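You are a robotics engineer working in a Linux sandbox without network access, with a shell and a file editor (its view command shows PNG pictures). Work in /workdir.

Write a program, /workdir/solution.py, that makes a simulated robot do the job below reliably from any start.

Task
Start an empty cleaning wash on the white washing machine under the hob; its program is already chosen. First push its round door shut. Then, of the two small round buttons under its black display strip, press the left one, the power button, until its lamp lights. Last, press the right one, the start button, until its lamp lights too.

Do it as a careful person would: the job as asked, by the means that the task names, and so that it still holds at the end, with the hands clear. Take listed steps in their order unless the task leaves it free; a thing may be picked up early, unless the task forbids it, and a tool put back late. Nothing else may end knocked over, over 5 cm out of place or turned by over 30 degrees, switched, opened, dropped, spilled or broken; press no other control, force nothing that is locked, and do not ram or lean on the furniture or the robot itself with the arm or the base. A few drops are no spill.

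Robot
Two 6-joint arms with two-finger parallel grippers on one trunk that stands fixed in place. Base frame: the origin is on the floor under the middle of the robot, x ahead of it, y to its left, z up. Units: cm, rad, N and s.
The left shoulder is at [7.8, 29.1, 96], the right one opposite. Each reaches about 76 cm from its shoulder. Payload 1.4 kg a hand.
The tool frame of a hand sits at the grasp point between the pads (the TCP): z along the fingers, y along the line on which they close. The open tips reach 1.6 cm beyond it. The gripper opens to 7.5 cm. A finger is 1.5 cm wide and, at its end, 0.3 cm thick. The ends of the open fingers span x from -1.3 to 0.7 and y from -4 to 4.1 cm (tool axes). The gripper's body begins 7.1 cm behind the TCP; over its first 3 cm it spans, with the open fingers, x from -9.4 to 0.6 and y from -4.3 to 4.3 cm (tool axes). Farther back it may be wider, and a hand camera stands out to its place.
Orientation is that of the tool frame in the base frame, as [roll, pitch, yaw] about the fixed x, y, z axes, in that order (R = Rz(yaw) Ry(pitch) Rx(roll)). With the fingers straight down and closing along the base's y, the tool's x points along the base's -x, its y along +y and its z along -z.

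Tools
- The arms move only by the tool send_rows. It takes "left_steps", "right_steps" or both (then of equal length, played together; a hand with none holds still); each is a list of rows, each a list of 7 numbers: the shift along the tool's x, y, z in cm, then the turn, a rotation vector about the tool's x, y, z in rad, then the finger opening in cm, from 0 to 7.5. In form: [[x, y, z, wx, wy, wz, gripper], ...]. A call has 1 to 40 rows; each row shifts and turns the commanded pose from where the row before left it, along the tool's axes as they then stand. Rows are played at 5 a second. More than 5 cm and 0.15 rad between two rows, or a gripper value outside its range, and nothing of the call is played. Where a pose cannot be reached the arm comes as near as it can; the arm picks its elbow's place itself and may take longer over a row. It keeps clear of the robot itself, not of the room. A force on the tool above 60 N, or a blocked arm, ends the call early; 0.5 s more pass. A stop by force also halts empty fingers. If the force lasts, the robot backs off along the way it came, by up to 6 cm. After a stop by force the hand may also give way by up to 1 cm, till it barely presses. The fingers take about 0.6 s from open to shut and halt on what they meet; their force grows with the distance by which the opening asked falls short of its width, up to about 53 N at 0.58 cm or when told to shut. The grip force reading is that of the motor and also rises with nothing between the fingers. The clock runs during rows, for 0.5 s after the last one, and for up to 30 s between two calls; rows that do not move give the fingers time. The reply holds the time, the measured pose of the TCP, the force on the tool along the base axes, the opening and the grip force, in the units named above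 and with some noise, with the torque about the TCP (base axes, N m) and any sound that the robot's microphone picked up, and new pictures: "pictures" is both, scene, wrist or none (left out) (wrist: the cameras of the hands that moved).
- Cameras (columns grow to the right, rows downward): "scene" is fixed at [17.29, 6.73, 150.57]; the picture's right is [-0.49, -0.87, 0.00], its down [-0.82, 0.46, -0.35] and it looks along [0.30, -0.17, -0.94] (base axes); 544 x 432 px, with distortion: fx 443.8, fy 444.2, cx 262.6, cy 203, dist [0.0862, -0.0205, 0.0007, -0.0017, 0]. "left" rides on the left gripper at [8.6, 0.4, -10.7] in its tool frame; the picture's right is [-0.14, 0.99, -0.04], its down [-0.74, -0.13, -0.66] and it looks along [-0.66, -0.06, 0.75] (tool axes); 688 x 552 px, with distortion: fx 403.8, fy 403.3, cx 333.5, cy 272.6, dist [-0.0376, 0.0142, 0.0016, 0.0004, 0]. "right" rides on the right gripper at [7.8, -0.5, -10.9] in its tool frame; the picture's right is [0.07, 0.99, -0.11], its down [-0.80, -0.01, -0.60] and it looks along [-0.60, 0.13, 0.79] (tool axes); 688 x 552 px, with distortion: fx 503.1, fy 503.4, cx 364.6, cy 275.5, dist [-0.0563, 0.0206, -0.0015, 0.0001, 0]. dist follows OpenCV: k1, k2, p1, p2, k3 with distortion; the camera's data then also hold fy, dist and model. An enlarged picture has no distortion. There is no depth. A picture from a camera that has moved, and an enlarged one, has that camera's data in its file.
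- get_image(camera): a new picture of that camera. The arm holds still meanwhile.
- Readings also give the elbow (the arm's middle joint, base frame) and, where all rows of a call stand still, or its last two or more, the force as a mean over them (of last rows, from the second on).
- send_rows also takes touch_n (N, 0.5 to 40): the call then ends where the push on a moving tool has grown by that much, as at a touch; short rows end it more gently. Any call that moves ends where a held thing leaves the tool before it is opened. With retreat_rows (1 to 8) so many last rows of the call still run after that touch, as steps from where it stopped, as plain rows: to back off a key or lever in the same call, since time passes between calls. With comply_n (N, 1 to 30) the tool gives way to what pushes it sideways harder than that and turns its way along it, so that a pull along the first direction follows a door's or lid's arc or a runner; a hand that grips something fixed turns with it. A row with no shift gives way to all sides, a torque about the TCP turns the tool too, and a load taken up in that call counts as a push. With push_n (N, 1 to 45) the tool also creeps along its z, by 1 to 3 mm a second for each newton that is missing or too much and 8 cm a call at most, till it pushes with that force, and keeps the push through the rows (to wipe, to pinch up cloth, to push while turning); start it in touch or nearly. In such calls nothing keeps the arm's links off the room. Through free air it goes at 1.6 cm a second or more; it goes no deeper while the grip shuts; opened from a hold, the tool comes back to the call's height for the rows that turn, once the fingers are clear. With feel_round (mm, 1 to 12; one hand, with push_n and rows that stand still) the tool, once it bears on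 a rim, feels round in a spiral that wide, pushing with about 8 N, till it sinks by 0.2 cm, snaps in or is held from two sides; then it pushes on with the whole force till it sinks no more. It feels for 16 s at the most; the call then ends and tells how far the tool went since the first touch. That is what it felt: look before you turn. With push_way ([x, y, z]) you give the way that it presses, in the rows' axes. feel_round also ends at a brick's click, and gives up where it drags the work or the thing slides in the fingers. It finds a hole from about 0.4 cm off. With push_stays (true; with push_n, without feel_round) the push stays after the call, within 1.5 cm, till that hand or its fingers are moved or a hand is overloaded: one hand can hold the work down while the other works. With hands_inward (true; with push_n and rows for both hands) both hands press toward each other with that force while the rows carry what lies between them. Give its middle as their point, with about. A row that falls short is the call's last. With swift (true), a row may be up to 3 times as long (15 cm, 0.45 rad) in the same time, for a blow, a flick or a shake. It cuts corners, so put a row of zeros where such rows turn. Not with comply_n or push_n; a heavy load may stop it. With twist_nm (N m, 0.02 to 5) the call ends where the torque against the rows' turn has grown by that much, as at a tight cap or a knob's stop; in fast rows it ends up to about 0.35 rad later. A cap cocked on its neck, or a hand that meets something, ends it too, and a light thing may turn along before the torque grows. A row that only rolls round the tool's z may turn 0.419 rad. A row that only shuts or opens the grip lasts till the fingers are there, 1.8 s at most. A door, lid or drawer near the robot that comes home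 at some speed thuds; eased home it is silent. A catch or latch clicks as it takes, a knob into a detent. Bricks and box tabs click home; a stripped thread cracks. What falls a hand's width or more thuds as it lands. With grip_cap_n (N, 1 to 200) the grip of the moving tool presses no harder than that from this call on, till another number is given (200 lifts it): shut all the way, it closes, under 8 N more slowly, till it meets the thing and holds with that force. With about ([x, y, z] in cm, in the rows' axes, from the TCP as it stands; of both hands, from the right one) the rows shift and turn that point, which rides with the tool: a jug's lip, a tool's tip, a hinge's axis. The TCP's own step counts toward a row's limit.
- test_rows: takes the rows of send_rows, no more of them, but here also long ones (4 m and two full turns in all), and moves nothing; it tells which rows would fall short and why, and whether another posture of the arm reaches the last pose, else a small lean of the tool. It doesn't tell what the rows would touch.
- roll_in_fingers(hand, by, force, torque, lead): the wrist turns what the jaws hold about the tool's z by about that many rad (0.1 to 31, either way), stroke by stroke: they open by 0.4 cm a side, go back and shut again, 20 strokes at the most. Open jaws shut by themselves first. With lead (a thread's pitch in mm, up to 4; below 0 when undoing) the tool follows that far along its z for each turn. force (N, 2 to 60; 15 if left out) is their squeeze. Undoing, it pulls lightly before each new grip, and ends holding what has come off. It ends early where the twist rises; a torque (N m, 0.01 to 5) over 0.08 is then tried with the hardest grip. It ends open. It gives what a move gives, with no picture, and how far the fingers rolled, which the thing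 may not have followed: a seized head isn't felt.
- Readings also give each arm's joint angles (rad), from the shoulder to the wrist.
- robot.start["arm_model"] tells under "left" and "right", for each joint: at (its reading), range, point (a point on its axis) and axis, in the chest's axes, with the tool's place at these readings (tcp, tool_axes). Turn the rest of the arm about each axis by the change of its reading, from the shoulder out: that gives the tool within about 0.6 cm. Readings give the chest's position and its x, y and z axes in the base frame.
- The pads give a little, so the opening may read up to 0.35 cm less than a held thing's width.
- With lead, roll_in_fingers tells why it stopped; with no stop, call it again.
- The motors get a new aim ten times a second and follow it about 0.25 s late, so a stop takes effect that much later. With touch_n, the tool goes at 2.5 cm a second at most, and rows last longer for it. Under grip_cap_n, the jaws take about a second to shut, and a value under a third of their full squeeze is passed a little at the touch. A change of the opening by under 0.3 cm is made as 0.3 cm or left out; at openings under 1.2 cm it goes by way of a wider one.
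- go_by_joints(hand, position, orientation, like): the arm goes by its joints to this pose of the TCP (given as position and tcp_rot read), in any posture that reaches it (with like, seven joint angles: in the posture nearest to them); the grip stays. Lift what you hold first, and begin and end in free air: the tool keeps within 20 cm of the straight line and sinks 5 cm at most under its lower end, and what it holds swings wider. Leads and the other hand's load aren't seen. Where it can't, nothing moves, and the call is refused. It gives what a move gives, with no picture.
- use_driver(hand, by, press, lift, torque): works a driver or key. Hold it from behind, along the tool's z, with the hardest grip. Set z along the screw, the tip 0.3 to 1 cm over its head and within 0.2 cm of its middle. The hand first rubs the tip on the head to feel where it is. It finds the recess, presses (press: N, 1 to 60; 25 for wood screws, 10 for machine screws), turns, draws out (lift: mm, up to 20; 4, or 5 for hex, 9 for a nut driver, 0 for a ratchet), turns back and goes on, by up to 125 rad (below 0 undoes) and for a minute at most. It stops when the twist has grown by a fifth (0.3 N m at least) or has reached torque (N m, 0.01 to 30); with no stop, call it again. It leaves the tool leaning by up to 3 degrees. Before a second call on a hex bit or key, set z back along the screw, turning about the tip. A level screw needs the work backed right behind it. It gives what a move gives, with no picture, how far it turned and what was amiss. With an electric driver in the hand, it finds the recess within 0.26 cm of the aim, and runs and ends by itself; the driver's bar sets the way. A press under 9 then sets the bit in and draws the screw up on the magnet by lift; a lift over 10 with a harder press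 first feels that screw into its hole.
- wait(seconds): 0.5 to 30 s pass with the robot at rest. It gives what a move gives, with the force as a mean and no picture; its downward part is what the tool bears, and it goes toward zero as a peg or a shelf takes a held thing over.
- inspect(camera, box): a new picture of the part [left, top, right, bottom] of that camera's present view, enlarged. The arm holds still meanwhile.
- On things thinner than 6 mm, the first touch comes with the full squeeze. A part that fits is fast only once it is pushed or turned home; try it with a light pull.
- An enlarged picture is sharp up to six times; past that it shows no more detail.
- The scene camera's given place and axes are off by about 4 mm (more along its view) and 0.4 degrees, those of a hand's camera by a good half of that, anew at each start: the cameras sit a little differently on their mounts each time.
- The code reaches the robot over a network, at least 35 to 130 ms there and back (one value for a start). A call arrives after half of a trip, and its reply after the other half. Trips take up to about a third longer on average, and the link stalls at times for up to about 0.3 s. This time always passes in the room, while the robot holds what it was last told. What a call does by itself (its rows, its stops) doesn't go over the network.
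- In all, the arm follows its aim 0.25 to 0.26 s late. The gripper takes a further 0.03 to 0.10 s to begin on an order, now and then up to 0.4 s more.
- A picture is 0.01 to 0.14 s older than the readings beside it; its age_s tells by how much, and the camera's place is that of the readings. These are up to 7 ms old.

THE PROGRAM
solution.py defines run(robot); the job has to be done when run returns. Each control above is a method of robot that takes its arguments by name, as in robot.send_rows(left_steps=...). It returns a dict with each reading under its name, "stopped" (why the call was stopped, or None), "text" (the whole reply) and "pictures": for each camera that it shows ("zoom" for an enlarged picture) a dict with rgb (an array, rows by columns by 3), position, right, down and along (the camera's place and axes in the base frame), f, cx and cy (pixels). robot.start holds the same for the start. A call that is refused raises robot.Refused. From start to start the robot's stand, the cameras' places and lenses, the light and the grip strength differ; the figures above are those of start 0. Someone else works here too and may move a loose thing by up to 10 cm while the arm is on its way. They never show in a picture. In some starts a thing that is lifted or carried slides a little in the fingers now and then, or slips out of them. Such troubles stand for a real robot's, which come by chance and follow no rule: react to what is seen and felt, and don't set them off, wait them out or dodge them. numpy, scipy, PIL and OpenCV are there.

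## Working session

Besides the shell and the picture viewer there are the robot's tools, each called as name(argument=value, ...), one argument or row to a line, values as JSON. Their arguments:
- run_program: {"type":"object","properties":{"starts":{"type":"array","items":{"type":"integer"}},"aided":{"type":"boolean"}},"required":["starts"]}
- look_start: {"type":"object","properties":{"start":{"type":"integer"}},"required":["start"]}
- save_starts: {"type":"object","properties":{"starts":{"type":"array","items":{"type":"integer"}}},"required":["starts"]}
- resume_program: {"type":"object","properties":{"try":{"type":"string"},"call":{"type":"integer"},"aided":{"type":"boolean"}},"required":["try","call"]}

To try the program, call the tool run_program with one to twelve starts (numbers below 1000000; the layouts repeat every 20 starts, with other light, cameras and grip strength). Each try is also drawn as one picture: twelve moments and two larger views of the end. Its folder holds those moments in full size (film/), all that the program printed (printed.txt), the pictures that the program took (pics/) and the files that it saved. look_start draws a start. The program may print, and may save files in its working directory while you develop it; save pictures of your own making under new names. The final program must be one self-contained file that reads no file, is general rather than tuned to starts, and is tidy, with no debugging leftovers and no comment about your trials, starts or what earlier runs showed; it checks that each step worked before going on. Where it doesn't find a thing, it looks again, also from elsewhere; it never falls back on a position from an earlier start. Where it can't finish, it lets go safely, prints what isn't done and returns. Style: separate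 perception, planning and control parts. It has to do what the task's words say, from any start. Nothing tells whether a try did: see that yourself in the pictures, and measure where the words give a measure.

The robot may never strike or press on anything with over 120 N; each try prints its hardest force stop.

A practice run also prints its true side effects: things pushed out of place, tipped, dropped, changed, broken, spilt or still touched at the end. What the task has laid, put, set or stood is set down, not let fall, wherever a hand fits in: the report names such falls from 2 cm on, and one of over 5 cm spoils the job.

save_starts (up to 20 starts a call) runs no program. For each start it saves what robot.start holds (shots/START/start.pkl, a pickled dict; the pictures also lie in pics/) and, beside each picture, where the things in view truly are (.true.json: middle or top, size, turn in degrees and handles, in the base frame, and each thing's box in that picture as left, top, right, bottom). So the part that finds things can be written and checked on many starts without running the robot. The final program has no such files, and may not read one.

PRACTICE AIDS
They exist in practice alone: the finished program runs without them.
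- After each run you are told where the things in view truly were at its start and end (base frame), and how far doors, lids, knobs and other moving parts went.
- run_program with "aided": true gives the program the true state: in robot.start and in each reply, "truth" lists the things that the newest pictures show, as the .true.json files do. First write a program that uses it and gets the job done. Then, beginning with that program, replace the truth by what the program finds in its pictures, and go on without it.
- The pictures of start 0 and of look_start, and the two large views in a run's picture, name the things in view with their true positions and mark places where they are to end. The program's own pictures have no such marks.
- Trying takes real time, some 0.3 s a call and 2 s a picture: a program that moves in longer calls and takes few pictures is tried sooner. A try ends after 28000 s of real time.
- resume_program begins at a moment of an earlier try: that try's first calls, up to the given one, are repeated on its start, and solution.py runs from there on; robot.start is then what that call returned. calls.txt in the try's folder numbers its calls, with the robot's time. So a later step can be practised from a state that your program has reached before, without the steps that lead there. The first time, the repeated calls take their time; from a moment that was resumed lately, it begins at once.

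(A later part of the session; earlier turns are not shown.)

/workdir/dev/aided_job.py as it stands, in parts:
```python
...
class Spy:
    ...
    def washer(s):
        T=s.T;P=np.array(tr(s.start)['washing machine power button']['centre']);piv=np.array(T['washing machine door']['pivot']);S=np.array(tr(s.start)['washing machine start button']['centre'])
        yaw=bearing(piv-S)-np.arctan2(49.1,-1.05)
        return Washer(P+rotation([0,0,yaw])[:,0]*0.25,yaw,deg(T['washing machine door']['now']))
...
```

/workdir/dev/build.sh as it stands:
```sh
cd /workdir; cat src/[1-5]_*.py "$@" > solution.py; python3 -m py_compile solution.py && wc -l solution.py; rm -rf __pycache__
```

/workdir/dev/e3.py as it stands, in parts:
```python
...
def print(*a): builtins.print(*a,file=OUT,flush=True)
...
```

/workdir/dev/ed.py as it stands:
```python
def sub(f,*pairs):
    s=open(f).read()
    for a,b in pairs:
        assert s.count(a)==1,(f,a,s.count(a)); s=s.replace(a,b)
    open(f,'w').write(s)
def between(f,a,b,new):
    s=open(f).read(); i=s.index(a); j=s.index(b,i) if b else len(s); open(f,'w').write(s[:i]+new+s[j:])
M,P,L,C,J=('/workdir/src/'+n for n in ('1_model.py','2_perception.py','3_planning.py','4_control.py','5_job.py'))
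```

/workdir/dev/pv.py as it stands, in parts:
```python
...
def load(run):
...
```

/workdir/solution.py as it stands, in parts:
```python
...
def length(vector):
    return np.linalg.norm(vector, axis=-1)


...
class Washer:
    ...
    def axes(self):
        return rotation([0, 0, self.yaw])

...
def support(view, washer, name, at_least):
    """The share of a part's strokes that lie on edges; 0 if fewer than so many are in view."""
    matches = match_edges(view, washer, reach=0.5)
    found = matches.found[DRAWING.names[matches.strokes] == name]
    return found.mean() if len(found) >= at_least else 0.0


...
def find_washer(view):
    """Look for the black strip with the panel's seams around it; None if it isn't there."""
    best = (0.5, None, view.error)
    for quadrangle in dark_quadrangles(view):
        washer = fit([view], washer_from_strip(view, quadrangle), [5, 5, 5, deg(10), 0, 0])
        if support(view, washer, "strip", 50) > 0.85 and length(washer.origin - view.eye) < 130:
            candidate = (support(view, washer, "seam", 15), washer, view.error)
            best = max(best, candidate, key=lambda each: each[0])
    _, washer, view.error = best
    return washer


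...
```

```bash
cd /workdir && python3 - <<'E'
import pickle,glob
L=pickle.load(open('runs/019_start34/log.pkl','rb'))
for t,r in L:
    tx=r.get('text','')
    for l in tx.split('\n'):
        if 'out of reach' in l or 'heard' in l or 'sound' in l: print(t,r['time'],l)
E
grep -B3 -A2 -E "_bear_down.*click" runs/01[3-6]_*/out.txt | cut -c1-170 | head -90
```

```text
_touch 173.4 heard: click
press_button_power 176.6 right hand out of reach, approached as far as the arm can: row 2 (row 2: joint 4 at its end (1 is at the shoulder); short by 0.5 cm and 0.052 rad)
_touch 259.9 heard: click
runs/013_start2/out.txt-_bear_down right 80.1 [ -4.57   3.2  -17.62] F [-13.   2.   1.]   [2.0, -0.0, -0.0]
runs/013_start2/out.txt-_bear_down right 81.7 [ -4.42   3.12 -17.62] F [-16.   4.   1.]   [1.8, -0.0, -0.0]
runs/013_start2/out.txt-_bear_down right 83.4 [ -4.23   2.99 -17.61] F [-19.   3.   1.]   [1.7, -0.0, -0.0]
runs/013_start2/out.txt:_bear_down right 85.0 [ -3.4    2.83 -17.56] F [-17.   6.  -3.] click  [0.4, -0.0, -0.0]
runs/013_start2/out.txt-latch_door right 90.2 [-13.96   3.04 -17.72] F [ 2.  0. -5.]   [-0.0, -0.0, -0.0]
runs/013_start2/out.txt-survey right 97.4 [-25.72 -19.43  21.43] F [ 1.  1. -1.]   [-0.0, -0.0, -0.0]
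--
runs/013_start22/out.txt-_bear_down right 181.6 [ -4.69   3.19 -17.95] F [-12.   3.   0.]   [2.0, -0.0, -0.0]
runs/013_start22/out.txt-_bear_down right 183.3 [ -4.48   3.1  -17.94] F [-16.   4.   1.]   [1.8, -0.0, -0.0]
runs/013_start22/out.txt-_bear_down right 184.9 [ -4.3    2.97 -17.92] F [-18.   6.  -2.]   [1.6, -0.0, -0.0]
runs/013_start22/out.txt:_bear_down right 186.6 [ -3.4    2.8  -17.91] F [-18.   4.   0.] click  [0.2, -0.0, -0.0]
runs/013_start22/out.txt-latch_door right 191.6 [-14.34   3.18 -17.68] F [ 2.  1. -5.]   [-0.0, -0.0, -0.0]
runs/013_start22/out.txt-survey right 199.6 [-31.22 -19.25  27.37] F [2. 2. 2.]   [-0.0, -0.0, -0.0]
--
runs/013_start4/out.txt-_bear_down right 80.3 [ -5.9   -1.23 -22.69] F [-15.  -1.   5.]   [2.0, -0.0, -0.0]
runs/013_start4/out.txt-_bear_down right 82.0 [ -5.66  -1.33 -22.69] F [-18.   1.   3.]   [1.8, -0.0, -0.0]
runs/013_start4/out.txt-_bear_down right 83.7 [ -5.46  -1.42 -22.71] F [-22.   1.   3.]   [1.7, -0.0, -0.0]
runs/013_start4/out.txt:_bear_down right 85.1 [ -4.46  -1.58 -22.72] F [-21.   4.   1.] click  [0.2, -0.0, -0.0]
runs/013_start4/out.txt-latch_door right 89.5 [-12.85  -1.47 -22.32] F [ 2.  0. -3.]   [-0.0, -0.0, -0.0]
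runs/013_start4/out.txt-survey right 96.6 [-16.71 -16.37  20.75] F [-0.  2. -1.]   [-0.0, -0.0, -0.0]
--
runs/013_start4/out.txt-_touch right 167.7 [-0.49  0.88 -0.5 ] F [-3. -1.  3.]   [-0.0, -0.0, -0.0]
runs/013_start4/out.txt-_touch right 168.7 [-0.45  0.9  -0.52] F [-3. -2.  3.]   [-0.0, -0.0, -0.0]
runs/013_start4/out.txt-_touch right 169.7 [-0.39  0.89 -0.52] F [-5. -5.  5.]   [-0.0, 0.03, -0.0]
runs/013_start4/out.txt:_bear_down right 171.3 [-0.18  0.75 -0.52] F [-7.  1.  2.] click  [-0.0, 0.1, -0.0]
runs/013_start4/out.txt-press_button_power right 176.4 [-6.33 -0.29 -0.44] F [ 1.  2. -4.]   [-0.0, -0.0, -0.0]
runs/013_start4/out.txt-power_is_on right 180.4 [-9.73 -7.99  8.63] F [ 1.  2. -4.]   [-0.0, -0.0, -0.0]
--
runs/013_start5/out.txt-_bear_down right 82.1 [ -5.53  -1.65 -21.9 ] F [-18.   0.   3.]   [1.9, -0.0, -0.0]
runs/013_start5/out.txt-_bear_down right 83.5 [ -5.34  -1.77 -21.9 ] F [-23.   1.   5.]   [1.7, -0.0, -0.0]
runs/013_start5/out.txt-_bear_down right 85.2 [ -5.17  -1.85 -21.94] F [-26.   0.   4.]   [1.6, -0.0, -0.0]
runs/013_start5/out.txt:_bear_down right 86.6 [ -4.13  -1.97 -21.95] F [-25.   4.   1.] click  [0.2, -0.0, -0.0]
runs/013_start5/out.txt-latch_door right 92.0 [-15.02  -0.91 -22.46] F [ 2. -1. -3.]   [-0.0, -0.0, -0.0]
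runs/013_start5/out.txt-survey right 98.8 [-14.46 -15.53  20.06] F [-0.  1. -1.]   [-0.0, -0.0, -0.0]
--
runs/014_start22/out.txt-_bear_down right 97.8 [ -4.68   3.29 -17.77] F [-14.   1.   2.]   [2.0, -0.0, -0.0]
runs/014_start22/out.txt-_bear_down right 99.5 [ -4.52   3.19 -17.73] F [-15.   4.   0.]   [1.9, -0.0, -0.0]
runs/014_start22/out.txt-_bear_down right 101.2 [ -4.27   3.09 -17.72] F [-15.   8.  -5.]   [1.7, -0.0, -0.0]
runs/014_start22/out.txt:_bear_down right 102.8 [ -3.53   2.88 -17.71] F [-18.   5.  -1.] click  [0.4, -0.0, -0.0]
runs/014_start22/out.txt-latch_door right 108.0 [-14.42   3.2  -17.71] F [ 2.  1. -4.]   [-0.0, -0.0, -0.0]
runs/014_start22/out.txt-survey right 115.2 [-25.99 -19.03  21.39] F [4. 4. 2.]   [-0.0, -0.0, -0.0]
--
runs/014_start4/out.txt-_bear_down right 81.1 [ -5.89  -0.97 -22.68] F [-13.   2.  -0.]   [2.0, -0.0, -0.0]
runs/014_start4/out.txt-_bear_down right 82.7 [ -5.65  -1.07 -22.7 ] F [-17.   1.   1.]   [1.8, -0.0, -0.0]
runs/014_start4/out.txt-_bear_down right 84.4 [ -5.41  -1.18 -22.73] F [-23.   0.   6.]   [1.6, -0.0, -0.0]
runs/014_start4/out.txt:_bear_down right 86.1 [ -4.44  -1.33 -22.71] F [-20.   3.   2.] click  [0.2, -0.0, -0.0]
runs/014_start4/out.txt-latch_door right 90.8 [-12.83  -1.56 -22.09] F [ 2.  2. -6.]   [-0.0, -0.0, -0.0]
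runs/014_start4/out.txt-survey right 97.8 [-16.98 -16.16  20.79] F [0. 3. 0.]   [-0.0, -0.0, -0.0]
--
runs/014_start6/out.txt-_bear_down right 79.5 [ -5.62  -0.89 -22.52] F [-14.   2.   1.]   [2.0, -0.0, -0.0]
runs/014_start6/out.txt-_bear_down right 81.2 [ -5.4   -0.94 -22.52] F [-18.   2.   0.]   [1.9, -0.0, -0.0]
runs/014_start6/out.txt-_bear_down right 82.8 [ -5.17  -1.06 -22.51] F [-23.  -1.   6.]   [1.7, -0.0, -0.0]
runs/014_start6/out.txt:_bear_down right 84.4 [ -4.36  -1.14 -22.47] F [-23.   1.   3.] click  [0.6, -0.0, -0.0]
runs/014_start6/out.txt-latch_door right 89.6 [-13.44  -1.19 -22.23] F [ 1.  2. -4.]   [-0.0, -0.0, -0.0]
runs/014_start6/out.txt-survey right 96.6 [-23.01 -22.07  21.75] F [0. 4. 2.]   [-0.0, -0.0, -0.0]
--
runs/014_start7/out.txt-_bear_down right 81.5 [ -5.71  -1.78 -21.4 ] F [-10.   1.  -0.]   [2.1, -0.0, -0.0]
runs/014_start7/out.txt-_bear_down right 83.2 [ -5.48  -1.85 -21.4 ] F [-13.   3.  -2.]   [1.9, -0.0, -0.0]
runs/014_start7/out.txt-_bear_down right 85.0 [ -5.26  -1.96 -21.42] F [-17.   1.   1.]   [1.7, -0.0, -0.0]
runs/014_start7/out.txt:_bear_down right 86.8 [ -4.27  -2.1  -21.47] F [-17.   3.   0.] click  [0.3, -0.0, -0.0]
runs/014_start7/out.txt-latch_door right 91.5 [-12.77  -1.37 -22.05] F [ 1.  1. -3.]   [-0.0, -0.0, -0.0]
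runs/014_start7/out.txt-survey right 99.0 [-13.61 -15.67  20.84] F [-0.  1. -1.]   [-0.0, -0.0, -0.0]
--
runs/014_start8/out.txt-_bear_down right 77.2 [ -5.53  -2.49 -22.99] F [-17.   2.  -0.]   [1.9, -0.0, -0.0]
runs/014_start8/out.txt-_bear_down right 78.6 [ -5.3   -2.58 -22.98] F [-21.   3.   0.]   [1.8, -0.0, -0.0]
runs/014_start8/out.txt-_bear_down right 80.0 [ -5.1   -2.63 -22.98] F [-24.   1.   3.]   [1.6, -0.0, -0.0]
runs/014_start8/out.txt:_bear_down right 81.4 [ -4.04  -2.75 -22.98] F [-25.   2.   3.] click  [0.2, -0.0, -0.0]
runs/014_start8/out.txt-latch_door right 86.0 [-13.01  -1.49 -22.11] F [ 2. -0. -4.]   [-0.0, -0.0, -0.0]
runs/014_start8/out.txt-survey right 93.4 [-24.28 -15.38  27.46] F [-1.  0. -2.]   [-0.0, -0.0, -0.0]
--
runs/014_start9/out.txt-_bear_down right 78.8 [ -6.53  -2.3  -21.49] F [-18.   1.   4.]   [1.9, -0.0, -0.0]
runs/014_start9/out.txt-_bear_down right 80.5 [ -6.29  -2.39 -21.51] F [-22.   2.   4.]   [1.8, -0.0, -0.0]
runs/014_start9/out.txt-_bear_down right 81.9 [ -6.08  -2.5  -21.52] F [-26.   1.   6.]   [1.6, -0.0, -0.0]
runs/014_start9/out.txt:_bear_down right 83.6 [ -5.06  -2.68 -21.53] F [-24.   3.   4.] click  [0.2, -0.0, -0.0]
runs/014_start9/out.txt-latch_door right 88.4 [-13.22  -1.62 -22.24] F [ 1. -1. -1.]   [-0.0, -0.0, -0.0]
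runs/014_start9/out.txt-survey right 95.8 [-21.21 -15.58  26.77] F [-0.  3.  1.]   [-0.0, -0.0, -0.0]
--
runs/015_start11/out.txt-_bear_down right 94.7 [ -6.76  -2.9  -20.69] F [-14.   2.   2.]   [2.0, -0.0, -0.0]
runs/015_start11/out.txt-_bear_down right 96.5 [ -6.5   -3.03 -20.75] F [-17.   1.   2.]   [1.8, -0.0, -0.0]
runs/015_start11/out.txt-_bear_down right 98.3 [ -6.28  -3.14 -20.84] F [-21.   1.   1.]   [1.7, -0.0, -0.0]
runs/015_start11/out.txt:_bear_down right 99.8 [ -5.29  -3.32 -20.93] F [-20.   3.   1.] click  [0.2, -0.0, -0.0]
runs/015_start11/out.txt-* pressed latch_door right True off [ 2.11 -0.72 -0.61] give 8.2 [-18.   5.  -0.]
runs/015_start11/out.txt-latch_door right 104.3 [-12.74  -0.85 -21.44] F [ 0. -1.  3.]   [-0.0, -0.0, -0.0]
--
runs/015_start12/out.txt-_bear_down right 83.5 [ -5.17  -0.66 -18.78] F [-18.  -1.   4.]   [1.9, -0.0, -0.0]
runs/015_start12/out.txt-_bear_down right 85.2 [ -4.99  -0.74 -18.77] F [-22.   1.   2.]   [1.8, -0.0, -0.0]
runs/015_start12/out.txt-_bear_down right 86.7 [ -4.82  -0.84 -18.8 ] F [-26.  -1.   6.]   [1.7, -0.0, -0.0]
runs/015_start12/out.txt:_bear_down right 88.4 [ -3.84  -1.   -18.78] F [-24.   3.   1.] click  [0.2, -0.0, -0.0]
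runs/015_start12/out.txt-* pressed latch_door right True off [ 1.93 -0.73  0.01] give 9.7 [-24.   3.   2.]
runs/015_start12/out.txt-latch_door right 93.6 [-12.9    0.62 -19.61] F [ 1. -1.  1.]   [-0.0, -0.0, -0.0]
```

```bash
cd /workdir && python3 - <<'E'
import sys; sys.path.insert(0,'dev')
from ed import *
sub(P,('''        if support(view, washer, "strip", 50) > 0.85 and length(washer.origin - view.eye) < 130:
''','''        faces_robot = washer.origin @ washer.axes[:, 0] > 20 and length(washer.origin[:2]) < 130
        if faces_robot and support(view, washer, "strip", 50) > 0.85:
'''))
E
sh dev/build.sh; awk 'length>100' solution.py; ls runs/019_start22/pics runs/019_start22/film; cp solution.py dev/v1.py
```

```text
1079 solution.py
runs/019_start22/film:
00_0s.png
01_13s.png
02_36s.png
03_48s.png
04_64s.png
05_82s.png
06_97s.png
07_110s.png
08_127s.png
09_144s.png
10_171s.png
11_190s.png

runs/019_start22/pics:
000_left.json
000_left.png
000_right.json
000_right.png
000_scene.json
000_scene.png
006_left.json
006_left.png
009_left.json
009_left.png
013_right.json
013_right.png
017_left.json
017_left.png
021_right.json
021_right.png
028_left.json
028_left.png
035_left.json
035_left.png
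038_right.json
038_right.png
045_left.json
045_left.png
076_left.json
076_left.png
079_right.json
079_right.png
086_left.json
086_left.png
089_left.json
089_left.png
104_left.json
104_left.png
110_right.json
110_right.png
114_right.json
114_right.png
130_right.json
130_right.png
132_right.json
132_right.png
```

run_program(
  starts=[100,101,102,103,104,105,106,107,108,109],
)

```text
start 100: the program ran to its end; ended at 162 s after 96 calls; force stops 0; side effects: none; picture: runs/020_start100/film.png
truly, at the start (base frame, cm): washing machine door middle [65.6, 9.4, 43.9], turned to 30.0 degrees (shut 0.0, open 130.0); washing machine power button middle [63.6, -11.7, 75.7], slid to -0.0 (shut 0.0, open 0.2); washing machine start button middle [56.9, -19.8, 75.7], slid to -0.0 (shut 0.0, open 0.2); microwave door middle [54.8, -50.0, 105.2], turned to 0.0 degrees (shut 0.0, open 95.0); quilted pot grip middle [68.7, -28.2, 92.6]; seaside fridge magnet middle [49.6, -39.8, 65.6], turned -130.0 degrees; gas hob front left knob middle [77.1, -23.1, 92.7], turned to 0.0 degrees (shut 0.0, open 160.0)
truly, at the end (base frame, cm): washing machine door middle [73.1, -0.4, 43.9], turned to 0.0 degrees (shut 0.0, open 130.0); washing machine power button middle [63.6, -11.7, 75.7], slid to -0.0 (shut 0.0, open 0.2); washing machine start button middle [56.9, -19.8, 75.7], slid to -0.0 (shut 0.0, open 0.2); microwave door middle [54.8, -50.0, 105.2], turned to 0.0 degrees (shut 0.0, open 95.0); quilted pot grip middle [68.7, -28.2, 92.6]
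truly, parts that move: washing machine door turns from 0 (shut) to 130 (open) degrees: 30 at the start, -0 to 30 on the way, 0 at the end; washing machine power button slides from 0 (shut) to 2 (open) mm: -0 at the start, -0 to 1.9 on the way, -0 at the end; washing machine start button slides from 0 (shut) to 2 (open) mm: -0 at the start, -0 to 0.8 on the way, -0 at the end; microwave door turns from 0 (shut) to 95 (open) degrees: 0 at the start, 0 to 0 on the way, 0 at the end; gas hob front left knob turns from 0 (shut) to 160 (open) degrees: 0 at the start, 0 to 0 on the way, 0 at the end; microwave power dial turns from 0 (shut) to 180 (open) degrees: 180 at the start, 180 to 180 on the way, 180 at the end; microwave timer dial turns from 0 (shut) to 240 (open) degrees: 0 at the start, 0 to 0 on the way, 0 at the end; washing machine program dial turns from 0 (shut) to 315 (open) degrees: 90 at the start, 90 to 90 on the way, 90 at the end
The door is shut, the power lamp is lit and the display is counting down.

start 101: the program ran to its end; ended at 165 s after 97 calls; force stops 0; side effects: none; picture: runs/020_start101/film.png
truly, at the start (base frame, cm): washing machine door middle [60.5, 8.7, 44.0], turned to 30.0 degrees (shut 0.0, open 130.0); washing machine power button middle [59.0, -12.5, 75.9], slid to -0.0 (shut 0.0, open 0.2); washing machine start button middle [52.5, -20.7, 75.9], slid to -0.0 (shut 0.0, open 0.2); quilted pot grip middle [64.5, -28.8, 92.8]; microwave door middle [51.2, -51.0, 105.4], turned to 0.0 degrees (shut 0.0, open 95.0); seaside fridge magnet middle [45.8, -40.9, 65.8], turned -128.0 degrees; washing machine program dial middle [68.0, 0.1, 77.5], turned to 90.0 degrees (shut 0.0, open 315.0)
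truly, at the end (base frame, cm): washing machine door middle [68.2, -0.9, 44.0], turned to 0.0 degrees (shut 0.0, open 130.0); washing machine power button middle [59.0, -12.5, 75.9], slid to -0.0 (shut 0.0, open 0.2); washing machine start button middle [52.5, -20.7, 75.9], slid to -0.0 (shut 0.0, open 0.2); microwave door middle [51.2, -51.0, 105.4], turned to 0.0 degrees (shut 0.0, open 95.0); quilted pot grip middle [64.5, -28.8, 92.8]; microwave power dial middle [36.7, -66.8, 110.5], turned to 180.0 degrees (shut 0.0, open 180.0); microwave timer dial middle [36.7, -66.8, 100.5], turned to 0.0 degrees (shut 0.0, open 240.0)
truly, parts that move: washing machine door turns from 0 (shut) to 130 (open) degrees: 30 at the start, -0 to 30 on the way, 0 at the end; washing machine power button slides from 0 (shut) to 2 (open) mm: -0 at the start, -0 to 1.3 on the way, -0 at the end; washing machine start button slides from 0 (shut) to 2 (open) mm: -0 at the start, -0 to 1.6 on the way, -0 at the end; microwave door turns from 0 (shut) to 95 (open) degrees: 0 at the start, 0 to 0 on the way, 0 at the end; washing machine program dial turns from 0 (shut) to 315 (open) degrees: 90 at the start, 90 to 90 on the way, 90 at the end; microwave power dial turns from 0 (shut) to 180 (open) degrees: 180 at the start, 180 to 180 on the way, 180 at the end; microwave timer dial turns from 0 (shut) to 240 (open) degrees: 0 at the start, 0 to 0 on the way, 0 at the end; gas hob front left knob turns from 0 (shut) to 160 (open) degrees: 0 at the start, 0 to 0 on the way, 0 at the end
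The door is shut, the power lamp is lit and the display is counting down.

start 102: the program ran to its end; ended at 186 s after 104 calls; force stops 0; side effects: none; picture: runs/020_start102/film.png
truly, at the start (base frame, cm): washing machine door middle [45.7, 20.3, 43.4], turned to 30.0 degrees (shut 0.0, open 130.0); washing machine power button middle [57.8, 2.8, 75.3], slid to -0.0 (shut 0.0, open 0.2); washing machine start button middle [57.8, -7.7, 75.3], slid to -0.0 (shut 0.0, open 0.2); washing machine program dial middle [56.9, 18.3, 76.9], turned to 90.0 degrees (shut 0.0, open 315.0); seaside fridge magnet middle [65.1, -27.7, 65.2], turned -90.0 degrees; washing machine soap drawer middle [66.0, 36.4, 76.2], slid to 0.0 (shut 0.0, open 20.0)
truly, at the end (base frame, cm): washing machine door middle [57.7, 17.6, 43.4], turned to 0.0 degrees (shut 0.0, open 130.0); washing machine power button middle [57.8, 2.8, 75.3], slid to -0.0 (shut 0.0, open 0.2); washing machine start button middle [57.8, -7.7, 75.3], slid to -0.0 (shut 0.0, open 0.2); washing machine program dial middle [56.9, 18.3, 76.9], turned to 90.0 degrees (shut 0.0, open 315.0)
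truly, parts that move: washing machine door turns from 0 (shut) to 130 (open) degrees: 30 at the start, -0 to 30 on the way, 0 at the end; washing machine power button slides from 0 (shut) to 2 (open) mm: -0 at the start, -0 to 1.9 on the way, -0 at the end; washing machine start button slides from 0 (shut) to 2 (open) mm: -0 at the start, -0 to 0.9 on the way, -0 at the end; washing machine program dial turns from 0 (shut) to 315 (open) degrees: 90 at the start, 90 to 90 on the way, 90 at the end; washing machine soap drawer slides from 0 (shut) to 200 (open) mm: 0 at the start, 0 to 0 on the way, 0 at the end; washing machine drum turns from 0 (shut) to 120 (open) degrees: 0 at the start, 0 to 0 on the way, 0 at the end; gas hob front left knob turns from 0 (shut) to 160 (open) degrees: 0 at the start, 0 to 0 on the way, 0 at the end; microwave door turns from 0 (shut) to 95 (open) degrees: 0 at the start, 0 to 0 on the way, 0 at the end
The door is shut, the power lamp is lit and the display is counting down.

start 103: the program ran to its end; ended at 161 s after 99 calls; force stops 0; side effects: none; picture: runs/020_start103/film.png
truly, at the start (base frame, cm): washing machine door middle [55.1, 7.8, 44.9], turned to 30.0 degrees (shut 0.0, open 130.0); washing machine power button middle [52.5, -13.3, 76.8], slid to -0.0 (shut 0.0, open 0.2); washing machine start button middle [45.6, -21.2, 76.8], slid to -0.0 (shut 0.0, open 0.2); quilted pot grip middle [57.2, -29.8, 93.7]; microwave door middle [42.8, -51.4, 106.3], turned to 0.0 degrees (shut 0.0, open 95.0); gas hob front left knob middle [65.8, -24.9, 93.8], turned to 0.0 degrees (shut 0.0, open 160.0); seaside fridge magnet middle [37.8, -41.0, 66.7], turned -131.0 degrees; washing machine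 program dial middle [62.2, -1.1, 78.4], turned to 90.0 degrees (shut 0.0, open 315.0)
truly, at the end (base frame, cm): washing machine door middle [62.3, -2.2, 44.9], turned to 0.0 degrees (shut 0.0, open 130.0); washing machine power button middle [52.5, -13.3, 76.8], slid to -0.0 (shut 0.0, open 0.2); washing machine start button middle [45.6, -21.2, 76.8], slid to -0.0 (shut 0.0, open 0.2); microwave door middle [42.8, -51.4, 106.3], turned to 0.0 degrees (shut 0.0, open 95.0); quilted pot grip middle [57.2, -29.8, 93.7]; gas hob front left knob middle [65.8, -24.9, 93.8], turned to 0.0 degrees (shut 0.0, open 160.0); seaside fridge magnet middle [37.8, -41.0, 66.7], turned -131.0 degrees
truly, parts that move: washing machine door turns from 0 (shut) to 130 (open) degrees: 30 at the start, -0 to 30 on the way, 0 at the end; washing machine power button slides from 0 (shut) to 2 (open) mm: -0 at the start, -0 to 1.3 on the way, -0 at the end; washing machine start button slides from 0 (shut) to 2 (open) mm: -0 at the start, -0 to 1.4 on the way, -0 at the end; microwave door turns from 0 (shut) to 95 (open) degrees: 0 at the start, 0 to 0 on the way, 0 at the end; gas hob front left knob turns from 0 (shut) to 160 (open) degrees: 0 at the start, 0 to 0 on the way, 0 at the end; washing machine program dial turns from 0 (shut) to 315 (open) degrees: 90 at the start, 90 to 90 on the way, 90 at the end; microwave timer dial turns from 0 (shut) to 240 (open) degrees: 0 at the start, 0 to 0 on the way, 0 at the end; microwave power dial turns from 0 (shut) to 180 (open) degrees: 180 at the start, 180 to 180 on the way, 180 at the end
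The door is shut, the power lamp is lit and the display is counting down.

start 104: the program ran to its end; ended at 172 s after 103 calls; force stops 0; side effects: none; picture: runs/020_start104/film.png
truly, at the start (base frame, cm): washing machine door middle [56.3, 7.8, 44.1], turned to 30.0 degrees (shut 0.0, open 130.0); washing machine power button middle [55.0, -13.4, 76.0], slid to -0.0 (shut 0.0, open 0.2); washing machine start button middle [48.5, -21.7, 76.0], slid to -0.0 (shut 0.0, open 0.2); quilted pot grip middle [60.6, -29.7, 92.8]; washing machine program dial middle [63.9, -0.7, 77.6], turned to 90.0 degrees (shut 0.0, open 315.0); seaside fridge magnet middle [41.9, -42.0, 65.9], turned -128.0 degrees; gas hob front left knob middle [68.8, -24.3, 92.9], turned to 0.0 degrees (shut 0.0, open 160.0)
truly, at the end (base frame, cm): washing machine door middle [64.1, -1.8, 44.1], turned to 0.0 degrees (shut 0.0, open 130.0); washing machine power button middle [55.0, -13.4, 76.0], slid to -0.0 (shut 0.0, open 0.2); washing machine start button middle [48.5, -21.7, 76.0], slid to -0.0 (shut 0.0, open 0.2); microwave door middle [47.4, -52.0, 105.4], turned to 0.0 degrees (shut 0.0, open 95.0); quilted pot grip middle [60.6, -29.7, 92.8]; gas hob front left knob middle [68.8, -24.3, 92.9], turned to 0.0 degrees (shut 0.0, open 160.0)
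truly, parts that move: washing machine door turns from 0 (shut) to 130 (open) degrees: 30 at the start, 0 to 30 on the way, 0 at the end; washing machine power button slides from 0 (shut) to 2 (open) mm: -0 at the start, -0 to 1.6 on the way, -0 at the end; washing machine start button slides from 0 (shut) to 2 (open) mm: -0 at the start, -0 to 1.2 on the way, -0 at the end; washing machine program dial turns from 0 (shut) to 315 (open) degrees: 90 at the start, 90 to 90 on the way, 90 at the end; gas hob front left knob turns from 0 (shut) to 160 (open) degrees: 0 at the start, 0 to 0 on the way, 0 at the end; microwave door turns from 0 (shut) to 95 (open) degrees: 0 at the start, 0 to 0 on the way, 0 at the end; microwave power dial turns from 0 (shut) to 180 (open) degrees: 180 at the start, 180 to 180 on the way, 180 at the end; microwave timer dial turns from 0 (shut) to 240 (open) degrees: 0 at the start, 0 to 0 on the way, 0 at the end
The door is shut, the power lamp is lit and the display is counting down.

start 105: the program ran to its end; ended at 165 s after 101 calls; force stops 0; side effects: none; picture: runs/020_start105/film.png
truly, at the start (base frame, cm): washing machine door middle [55.3, 6.5, 44.5], turned to 30.0 degrees (shut 0.0, open 130.0); washing machine power button middle [53.0, -14.6, 76.4], slid to -0.0 (shut 0.0, open 0.2); washing machine start button middle [46.1, -22.6, 76.4], slid to -0.0 (shut 0.0, open 0.2); quilted pot grip middle [57.8, -31.1, 93.2]; microwave door middle [43.6, -52.8, 105.8], turned to 0.0 degrees (shut 0.0, open 95.0); gas hob front left knob middle [66.3, -26.2, 93.3], turned to 0.0 degrees (shut 0.0, open 160.0); seaside fridge magnet middle [38.6, -42.5, 66.3], turned -131.0 degrees
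truly, at the end (base frame, cm): washing machine door middle [62.7, -3.4, 44.5], turned to 0.0 degrees (shut 0.0, open 130.0); washing machine power button middle [53.0, -14.6, 76.4], slid to -0.0 (shut 0.0, open 0.2); washing machine start button middle [46.1, -22.6, 76.4], slid to -0.0 (shut 0.0, open 0.2); microwave door middle [43.6, -52.8, 105.8], turned to 0.0 degrees (shut 0.0, open 95.0); quilted pot grip middle [57.8, -31.1, 93.2]; gas hob front left knob middle [66.3, -26.2, 93.3], turned to 0.0 degrees (shut 0.0, open 160.0); seaside fridge magnet middle [38.6, -42.5, 66.3], turned -131.0 degrees
truly, parts that move: washing machine door turns from 0 (shut) to 130 (open) degrees: 30 at the start, 0 to 30 on the way, 0 at the end; washing machine power button slides from 0 (shut) to 2 (open) mm: -0 at the start, -0 to 1.5 on the way, -0 at the end; washing machine start button slides from 0 (shut) to 2 (open) mm: -0 at the start, -0 to 2 on the way, -0 at the end; microwave door turns from 0 (shut) to 95 (open) degrees: 0 at the start, 0 to 0 on the way, 0 at the end; gas hob front left knob turns from 0 (shut) to 160 (open) degrees: 0 at the start, 0 to 0 on the way, 0 at the end; washing machine program dial turns from 0 (shut) to 315 (open) degrees: 90 at the start, 90 to 90 on the way, 90 at the end; microwave power dial turns from 0 (shut) to 180 (open) degrees: 180 at the start, 180 to 180 on the way, 180 at the end; microwave timer dial turns from 0 (shut) to 240 (open) degrees: 0 at the start, 0 to 0 on the way, 0 at the end
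The door is shut, the power lamp is lit and the display is counting down.

start 106: the program ran to its end; ended at 164 s after 101 calls; force stops 0; side effects: none; picture: runs/020_start106/film.png
truly, at the start (base frame, cm): washing machine door middle [62.9, 4.2, 43.3], turned to 30.0 degrees (shut 0.0, open 130.0); washing machine power button middle [59.1, -16.7, 75.1], slid to -0.0 (shut 0.0, open 0.2); washing machine start button middle [51.7, -24.1, 75.1], slid to -0.0 (shut 0.0, open 0.2); microwave door middle [47.0, -54.1, 104.6], turned to 0.0 degrees (shut 0.0, open 95.0); seaside fridge magnet middle [42.7, -43.4, 65.1], turned -135.0 degrees
truly, at the end (base frame, cm): washing machine door middle [69.5, -6.2, 43.3], turned to 0.0 degrees (shut 0.0, open 130.0); washing machine power button middle [59.1, -16.7, 75.1], slid to -0.0 (shut 0.0, open 0.2); washing machine start button middle [51.7, -24.1, 75.1], slid to -0.0 (shut 0.0, open 0.2); microwave door middle [47.0, -54.1, 104.6], turned to 0.0 degrees (shut 0.0, open 95.0); quilted pot grip middle [62.7, -33.5, 92.0]
truly, parts that move: washing machine door turns from 0 (shut) to 130 (open) degrees: 30 at the start, -0 to 30 on the way, 0 at the end; washing machine power button slides from 0 (shut) to 2 (open) mm: -0 at the start, -0 to 2 on the way, -0 at the end; washing machine start button slides from 0 (shut) to 2 (open) mm: -0 at the start, -0 to 1.6 on the way, -0 at the end; microwave door turns from 0 (shut) to 95 (open) degrees: 0 at the start, 0 to 0 on the way, 0 at the end; microwave power dial turns from 0 (shut) to 180 (open) degrees: 180 at the start, 180 to 180 on the way, 180 at the end; microwave timer dial turns from 0 (shut) to 240 (open)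 degrees: 0 at the start, 0 to 0 on the way, 0 at the end; gas hob front left knob turns from 0 (shut) to 160 (open) degrees: 0 at the start, 0 to 0 on the way, 0 at the end; washing machine program dial turns from 0 (shut) to 315 (open) degrees: 90 at the start, 90 to 90 on the way, 90 at the end
The door is shut, the power lamp is lit and the display is counting down.

start 107: the program ran to its end; ended at 165 s after 97 calls; force stops 0; side effects: none; picture: runs/020_start107/film.png
truly, at the start (base frame, cm): washing machine door middle [57.0, 5.2, 44.6], turned to 30.0 degrees (shut 0.0, open 130.0); washing machine power button middle [52.8, -15.6, 76.5], slid to -0.0 (shut 0.0, open 0.2); washing machine start button middle [45.2, -22.9, 76.5], slid to -0.0 (shut 0.0, open 0.2); quilted pot grip middle [56.1, -32.5, 93.3]; gas hob front left knob middle [65.0, -28.3, 93.4], turned to 0.0 degrees (shut 0.0, open 160.0); seaside fridge magnet middle [35.9, -42.1, 66.4], turned -136.0 degrees; washing machine program dial middle [63.4, -4.3, 78.1], turned to 90.0 degrees (shut 0.0, open 315.0); gas hob back left knob middle [73.4, -37.0, 93.4], turned to 0.0 degrees (shut 0.0, open 160.0)
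truly, at the end (base frame, cm): washing machine door middle [63.4, -5.4, 44.6], turned to 0.0 degrees (shut 0.0, open 130.0); washing machine power button middle [52.8, -15.6, 76.5], slid to -0.0 (shut 0.0, open 0.2); washing machine start button middle [45.2, -22.9, 76.5], slid to -0.0 (shut 0.0, open 0.2); microwave door middle [40.0, -52.8, 105.9], turned to 0.0 degrees (shut 0.0, open 95.0); quilted pot grip middle [56.1, -32.5, 93.3]; gas hob front left knob middle [65.0, -28.3, 93.4], turned to 0.0 degrees (shut 0.0, open 160.0); seaside fridge magnet middle [35.9, -42.1, 66.4], turned -136.0 degrees
truly, parts that move: washing machine door turns from 0 (shut) to 130 (open) degrees: 30 at the start, 0 to 30 on the way, 0 at the end; washing machine power button slides from 0 (shut) to 2 (open) mm: -0 at the start, -0 to 1.6 on the way, -0 at the end; washing machine start button slides from 0 (shut) to 2 (open) mm: -0 at the start, -0 to 2 on the way, -0 at the end; gas hob front left knob turns from 0 (shut) to 160 (open) degrees: 0 at the start, 0 to 0 on the way, 0 at the end; washing machine program dial turns from 0 (shut) to 315 (open) degrees: 90 at the start, 90 to 90 on the way, 90 at the end; gas hob back left knob turns from 0 (shut) to 160 (open) degrees: 0 at the start, 0 to 0 on the way, 0 at the end; microwave door turns from 0 (shut) to 95 (open) degrees: 0 at the start, 0 to 0 on the way, 0 at the end; microwave power dial turns from 0 (shut) to 180 (open) degrees: 180 at the start, 180 to 180 on the way, 180 at the end
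The door is shut, the power lamp is lit and the display is counting down.

start 108: the program ran to its end; ended at 167 s after 104 calls; force stops 0; side effects: none; picture: runs/020_start108/film.png
truly, at the start (base frame, cm): washing machine door middle [58.7, -1.0, 43.3], turned to 30.0 degrees (shut 0.0, open 130.0); washing machine power button middle [55.2, -22.0, 75.2], slid to -0.0 (shut 0.0, open 0.2); washing machine start button middle [47.9, -29.5, 75.2], slid to -0.0 (shut 0.0, open 0.2); quilted pot grip middle [59.1, -38.7, 92.0]; microwave door middle [43.7, -59.6, 104.6], turned to 0.0 degrees (shut 0.0, open 95.0); seaside fridge magnet middle [39.3, -49.0, 65.1], turned -134.0 degrees
truly, at the end (base frame, cm): washing machine door middle [65.5, -11.3, 43.3], turned to 0.0 degrees (shut 0.0, open 130.0); washing machine power button middle [55.2, -22.0, 75.2], slid to -0.0 (shut 0.0, open 0.2); washing machine start button middle [47.9, -29.5, 75.2], slid to -0.0 (shut 0.0, open 0.2); quilted pot grip middle [59.1, -38.7, 92.0]; microwave door middle [43.7, -59.6, 104.6], turned to 0.0 degrees (shut 0.0, open 95.0); gas hob front left knob middle [67.9, -34.2, 92.1], turned to 0.0 degrees (shut 0.0, open 160.0)
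truly, parts that move: washing machine door turns from 0 (shut) to 130 (open) degrees: 30 at the start, -0 to 30 on the way, 0 at the end; washing machine power button slides from 0 (shut) to 2 (open) mm: -0 at the start, -0 to 2 on the way, -0 at the end; washing machine start button slides from 0 (shut) to 2 (open) mm: -0 at the start, -0 to 2 on the way, -0 at the end; microwave door turns from 0 (shut) to 95 (open) degrees: 0 at the start, 0 to 0 on the way, 0 at the end; gas hob front left knob turns from 0 (shut) to 160 (open) degrees: 0 at the start, 0 to 0 on the way, 0 at the end; washing machine program dial turns from 0 (shut) to 315 (open) degrees: 90 at the start, 90 to 90 on the way, 90 at the end; washing machine soap drawer slides from 0 (shut) to 200 (open) mm: 0 at the start, 0 to 0 on the way, 0 at the end; washing machine drum turns from 0 (shut) to 120 (open) degrees: 0 at the start, 0 to 0 on the way, 0 at the end
The door is shut, the power lamp is lit and the display is counting down.

start 109: the program ran to its end; ended at 170 s after 100 calls; force stops 0; side effects: none; picture: runs/020_start109/film.png
truly, at the start (base frame, cm): washing machine door middle [61.1, 0.7, 44.2], turned to 30.0 degrees (shut 0.0, open 130.0); washing machine power button middle [57.7, -20.3, 76.0], slid to -0.0 (shut 0.0, open 0.2); washing machine start button middle [50.4, -27.8, 76.0], slid to -0.0 (shut 0.0, open 0.2); quilted pot grip middle [61.6, -37.0, 92.9]; microwave door middle [46.2, -57.9, 105.5], turned to 0.0 degrees (shut 0.0, open 95.0); gas hob front left knob middle [70.4, -32.5, 93.0], turned to 0.0 degrees (shut 0.0, open 160.0); seaside fridge magnet middle [41.8, -47.3, 66.0], turned -134.0 degrees; washing machine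 program dial middle [67.9, -8.5, 77.6], turned to 90.0 degrees (shut 0.0, open 315.0)
truly, at the end (base frame, cm): washing machine door middle [67.9, -9.6, 44.2], turned to 0.0 degrees (shut 0.0, open 130.0); washing machine power button middle [57.7, -20.3, 76.0], slid to -0.0 (shut 0.0, open 0.2); washing machine start button middle [50.4, -27.8, 76.0], slid to -0.0 (shut 0.0, open 0.2); microwave door middle [46.2, -57.9, 105.5], turned to 0.0 degrees (shut 0.0, open 95.0); quilted pot grip middle [61.6, -37.0, 92.9]; gas hob front left knob middle [70.4, -32.5, 93.0], turned to 0.0 degrees (shut 0.0, open 160.0)
truly, parts that move: washing machine door turns from 0 (shut) to 130 (open) degrees: 30 at the start, -0 to 30 on the way, 0 at the end; washing machine power button slides from 0 (shut) to 2 (open) mm: -0 at the start, -0 to 2 on the way, -0 at the end; washing machine start button slides from 0 (shut) to 2 (open) mm: -0 at the start, -0 to 2 on the way, -0 at the end; microwave door turns from 0 (shut) to 95 (open) degrees: 0 at the start, 0 to 0 on the way, 0 at the end; gas hob front left knob turns from 0 (shut) to 160 (open) degrees: 0 at the start, 0 to 0 on the way, 0 at the end; washing machine program dial turns from 0 (shut) to 315 (open) degrees: 90 at the start, 90 to 90 on the way, 90 at the end; washing machine soap drawer slides from 0 (shut) to 200 (open) mm: 0 at the start, 0 to 0 on the way, 0 at the end; washing machine drum turns from 0 (shut) to 120 (open) degrees: 0 at the start, 0 to 0 on the way, 0 at the end
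The door is shut, the power lamp is lit and the display is counting down.
```

```bash
cd /workdir && ls runs/020_start100 && cat runs/020_start100/pics/$(ls runs/020_start100/pics | grep json | tail -1) && ls shots/0/pics && cat > dev/verify.py <<'E'
import sys,glob,json,re,numpy as np,cv2
rows=[]
for d in sys.argv[1:]:
    n=int(d.split('start')[-1]); T=json.load(open(sorted(glob.glob(f'shots/{n%20}/pics/*scene.true.json'))[0]))
    T=T if isinstance(T,list) else T.get('things',T.get('truth'))
    B=np.array([t['middle'] for t in T if 'button' in t['name'] and 'washing' in t['name']],float)
    fs=sorted(glob.glob(d+'/pics/*.png')); tiles=[]
    for f in (fs[-5],fs[-2],fs[-1]):
        c=json.load(open(f[:-4]+'.json')); im=cv2.imread(f); v=B.mean(0)+[0,0,2]-c['position']; z=v@c['along']
        u,w=c['cx']+c['f']*(v@c['right'])/z,c['cy']+c['f']*(v@c['down'])/z; s=c['f']/z*22/300
        k=-1 if c['down'][2]>0 else 1
        A=np.array([[k*s,0,u-k*s*150],[0,k*s,w-k*s*75]]); t=cv2.warpAffine(im,A,(300,150),flags=cv2.WARP_INVERSE_MAP|cv2.INTER_LINEAR)
        cv2.putText(t,f'{n} {f.split("/")[-1][:-4]}',(2,12),0,.45,(0,0,255),1); tiles.append(t)
    rows.append(np.hstack(tiles))
if len(rows)%2: rows.append(rows[0]*0)
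h=len(rows)//2; cv2.imwrite('dev/s.png',np.hstack([np.vstack(rows[:h]),np.vstack(rows[h:])]))
E
python3 dev/verify.py runs/020_*
```

```text
calls.txt
film
film.png
pics
printed.txt
solution.py
{"position": [42.34, -1.22, 72.46], "right": [0.3883, 0.9036, 0.1811], "down": [-0.5029, 0.0432, 0.8632], "along": [0.7722, -0.4263, 0.4711], "f": 471.7, "cx": 361.9, "cy": 271.9, "fy": 469.7, "dist": [-0.0716, 0.0306, 0.0005, 0.0003, 0], "model": "radial", "age_s": 0.033}000_left.json
000_left.png
000_left.true.json
000_right.json
000_right.png
000_right.true.json
000_scene.json
000_scene.png
000_scene.true.jsonTraceback (most recent call last):
  File "/workdir/dev/verify.py", line 6, in <module>
    B=np.array([t['middle'] for t in T if 'button' in t['name'] and 'washing' in t['name']],float)
                ~^^^^^^^^^^
KeyError: 'middle'
```

View /workdir/dev/s.png

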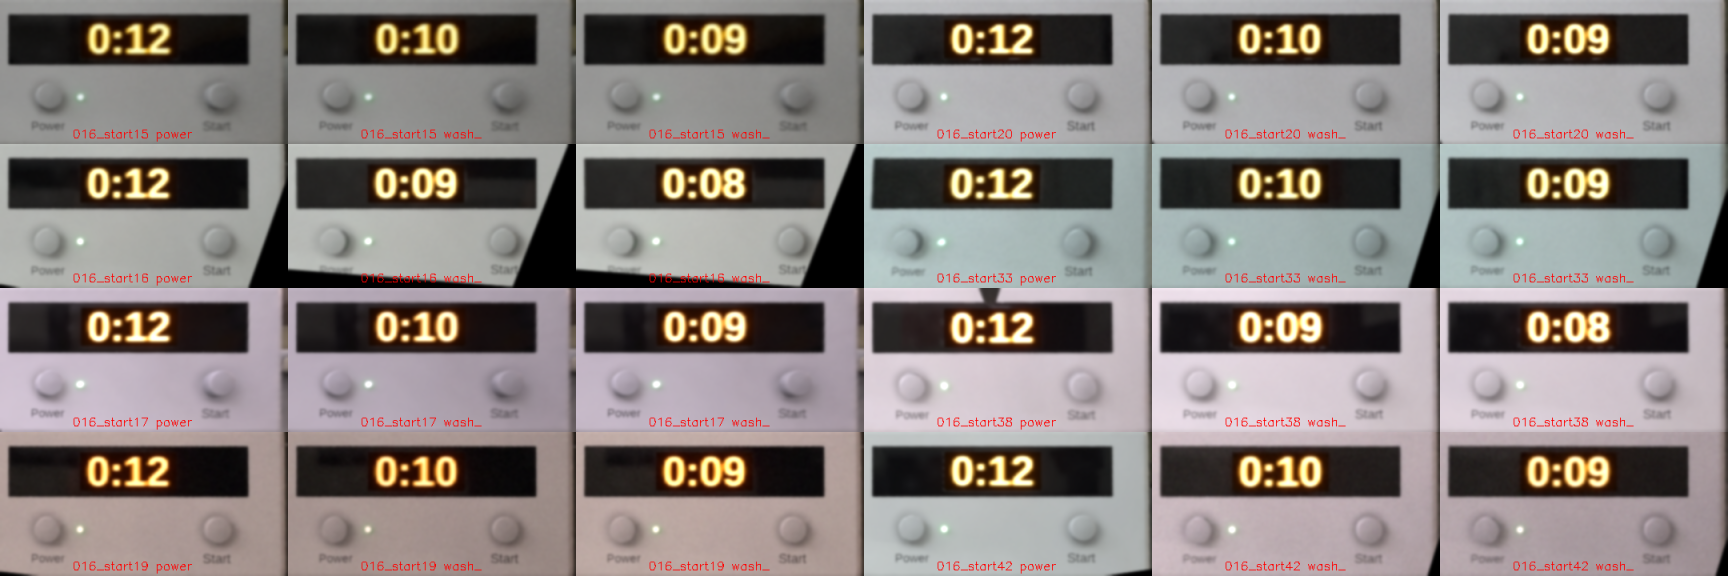

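```bash
cd /workdir && head -c 700 shots/0/pics/000_scene.true.json
```

```text
{"time_s": 0.0, "things": [{"name": "washing machine door", "centre": [65.6, 9.4, 43.9], "handles": [[43.8, 9.5, 43.8]], "moves": "turns", "axis": [0.0, 0.0, -1.0], "pivot": [87.7, 18.5, 43.8], "now": 30.0, "shut_open": [0.0, 130.0], "box": [151, 158, 226, 281]}, {"name": "washing machine power button", "centre": [63.6, -11.7, 75.7], "handles": [[63.5, -11.6, 75.7]], "moves": "slides", "axis": [0.77, -0.64, 0.0], "now": -0.0, "shut_open": [0.0, 0.2], "box": [226, 97, 234, 103]}, {"name": "washing machine start button", "centre": [56.9, -19.8, 75.7], "handles": [[56.7, -19.7, 75.7]], "moves": "slides", "axis": [0.77, -0.64, 0.0], "now": -0.0, "shut_open": [0.0, 0.2], "box": [279, 106, 287, 11
```

```bash
cd /workdir && sed -i "s/t\['middle'\]/t['centre']/" dev/verify.py && python3 dev/verify.py runs/020_* && cp dev/s.png dev/v020.png
```

```text
(no output)
```

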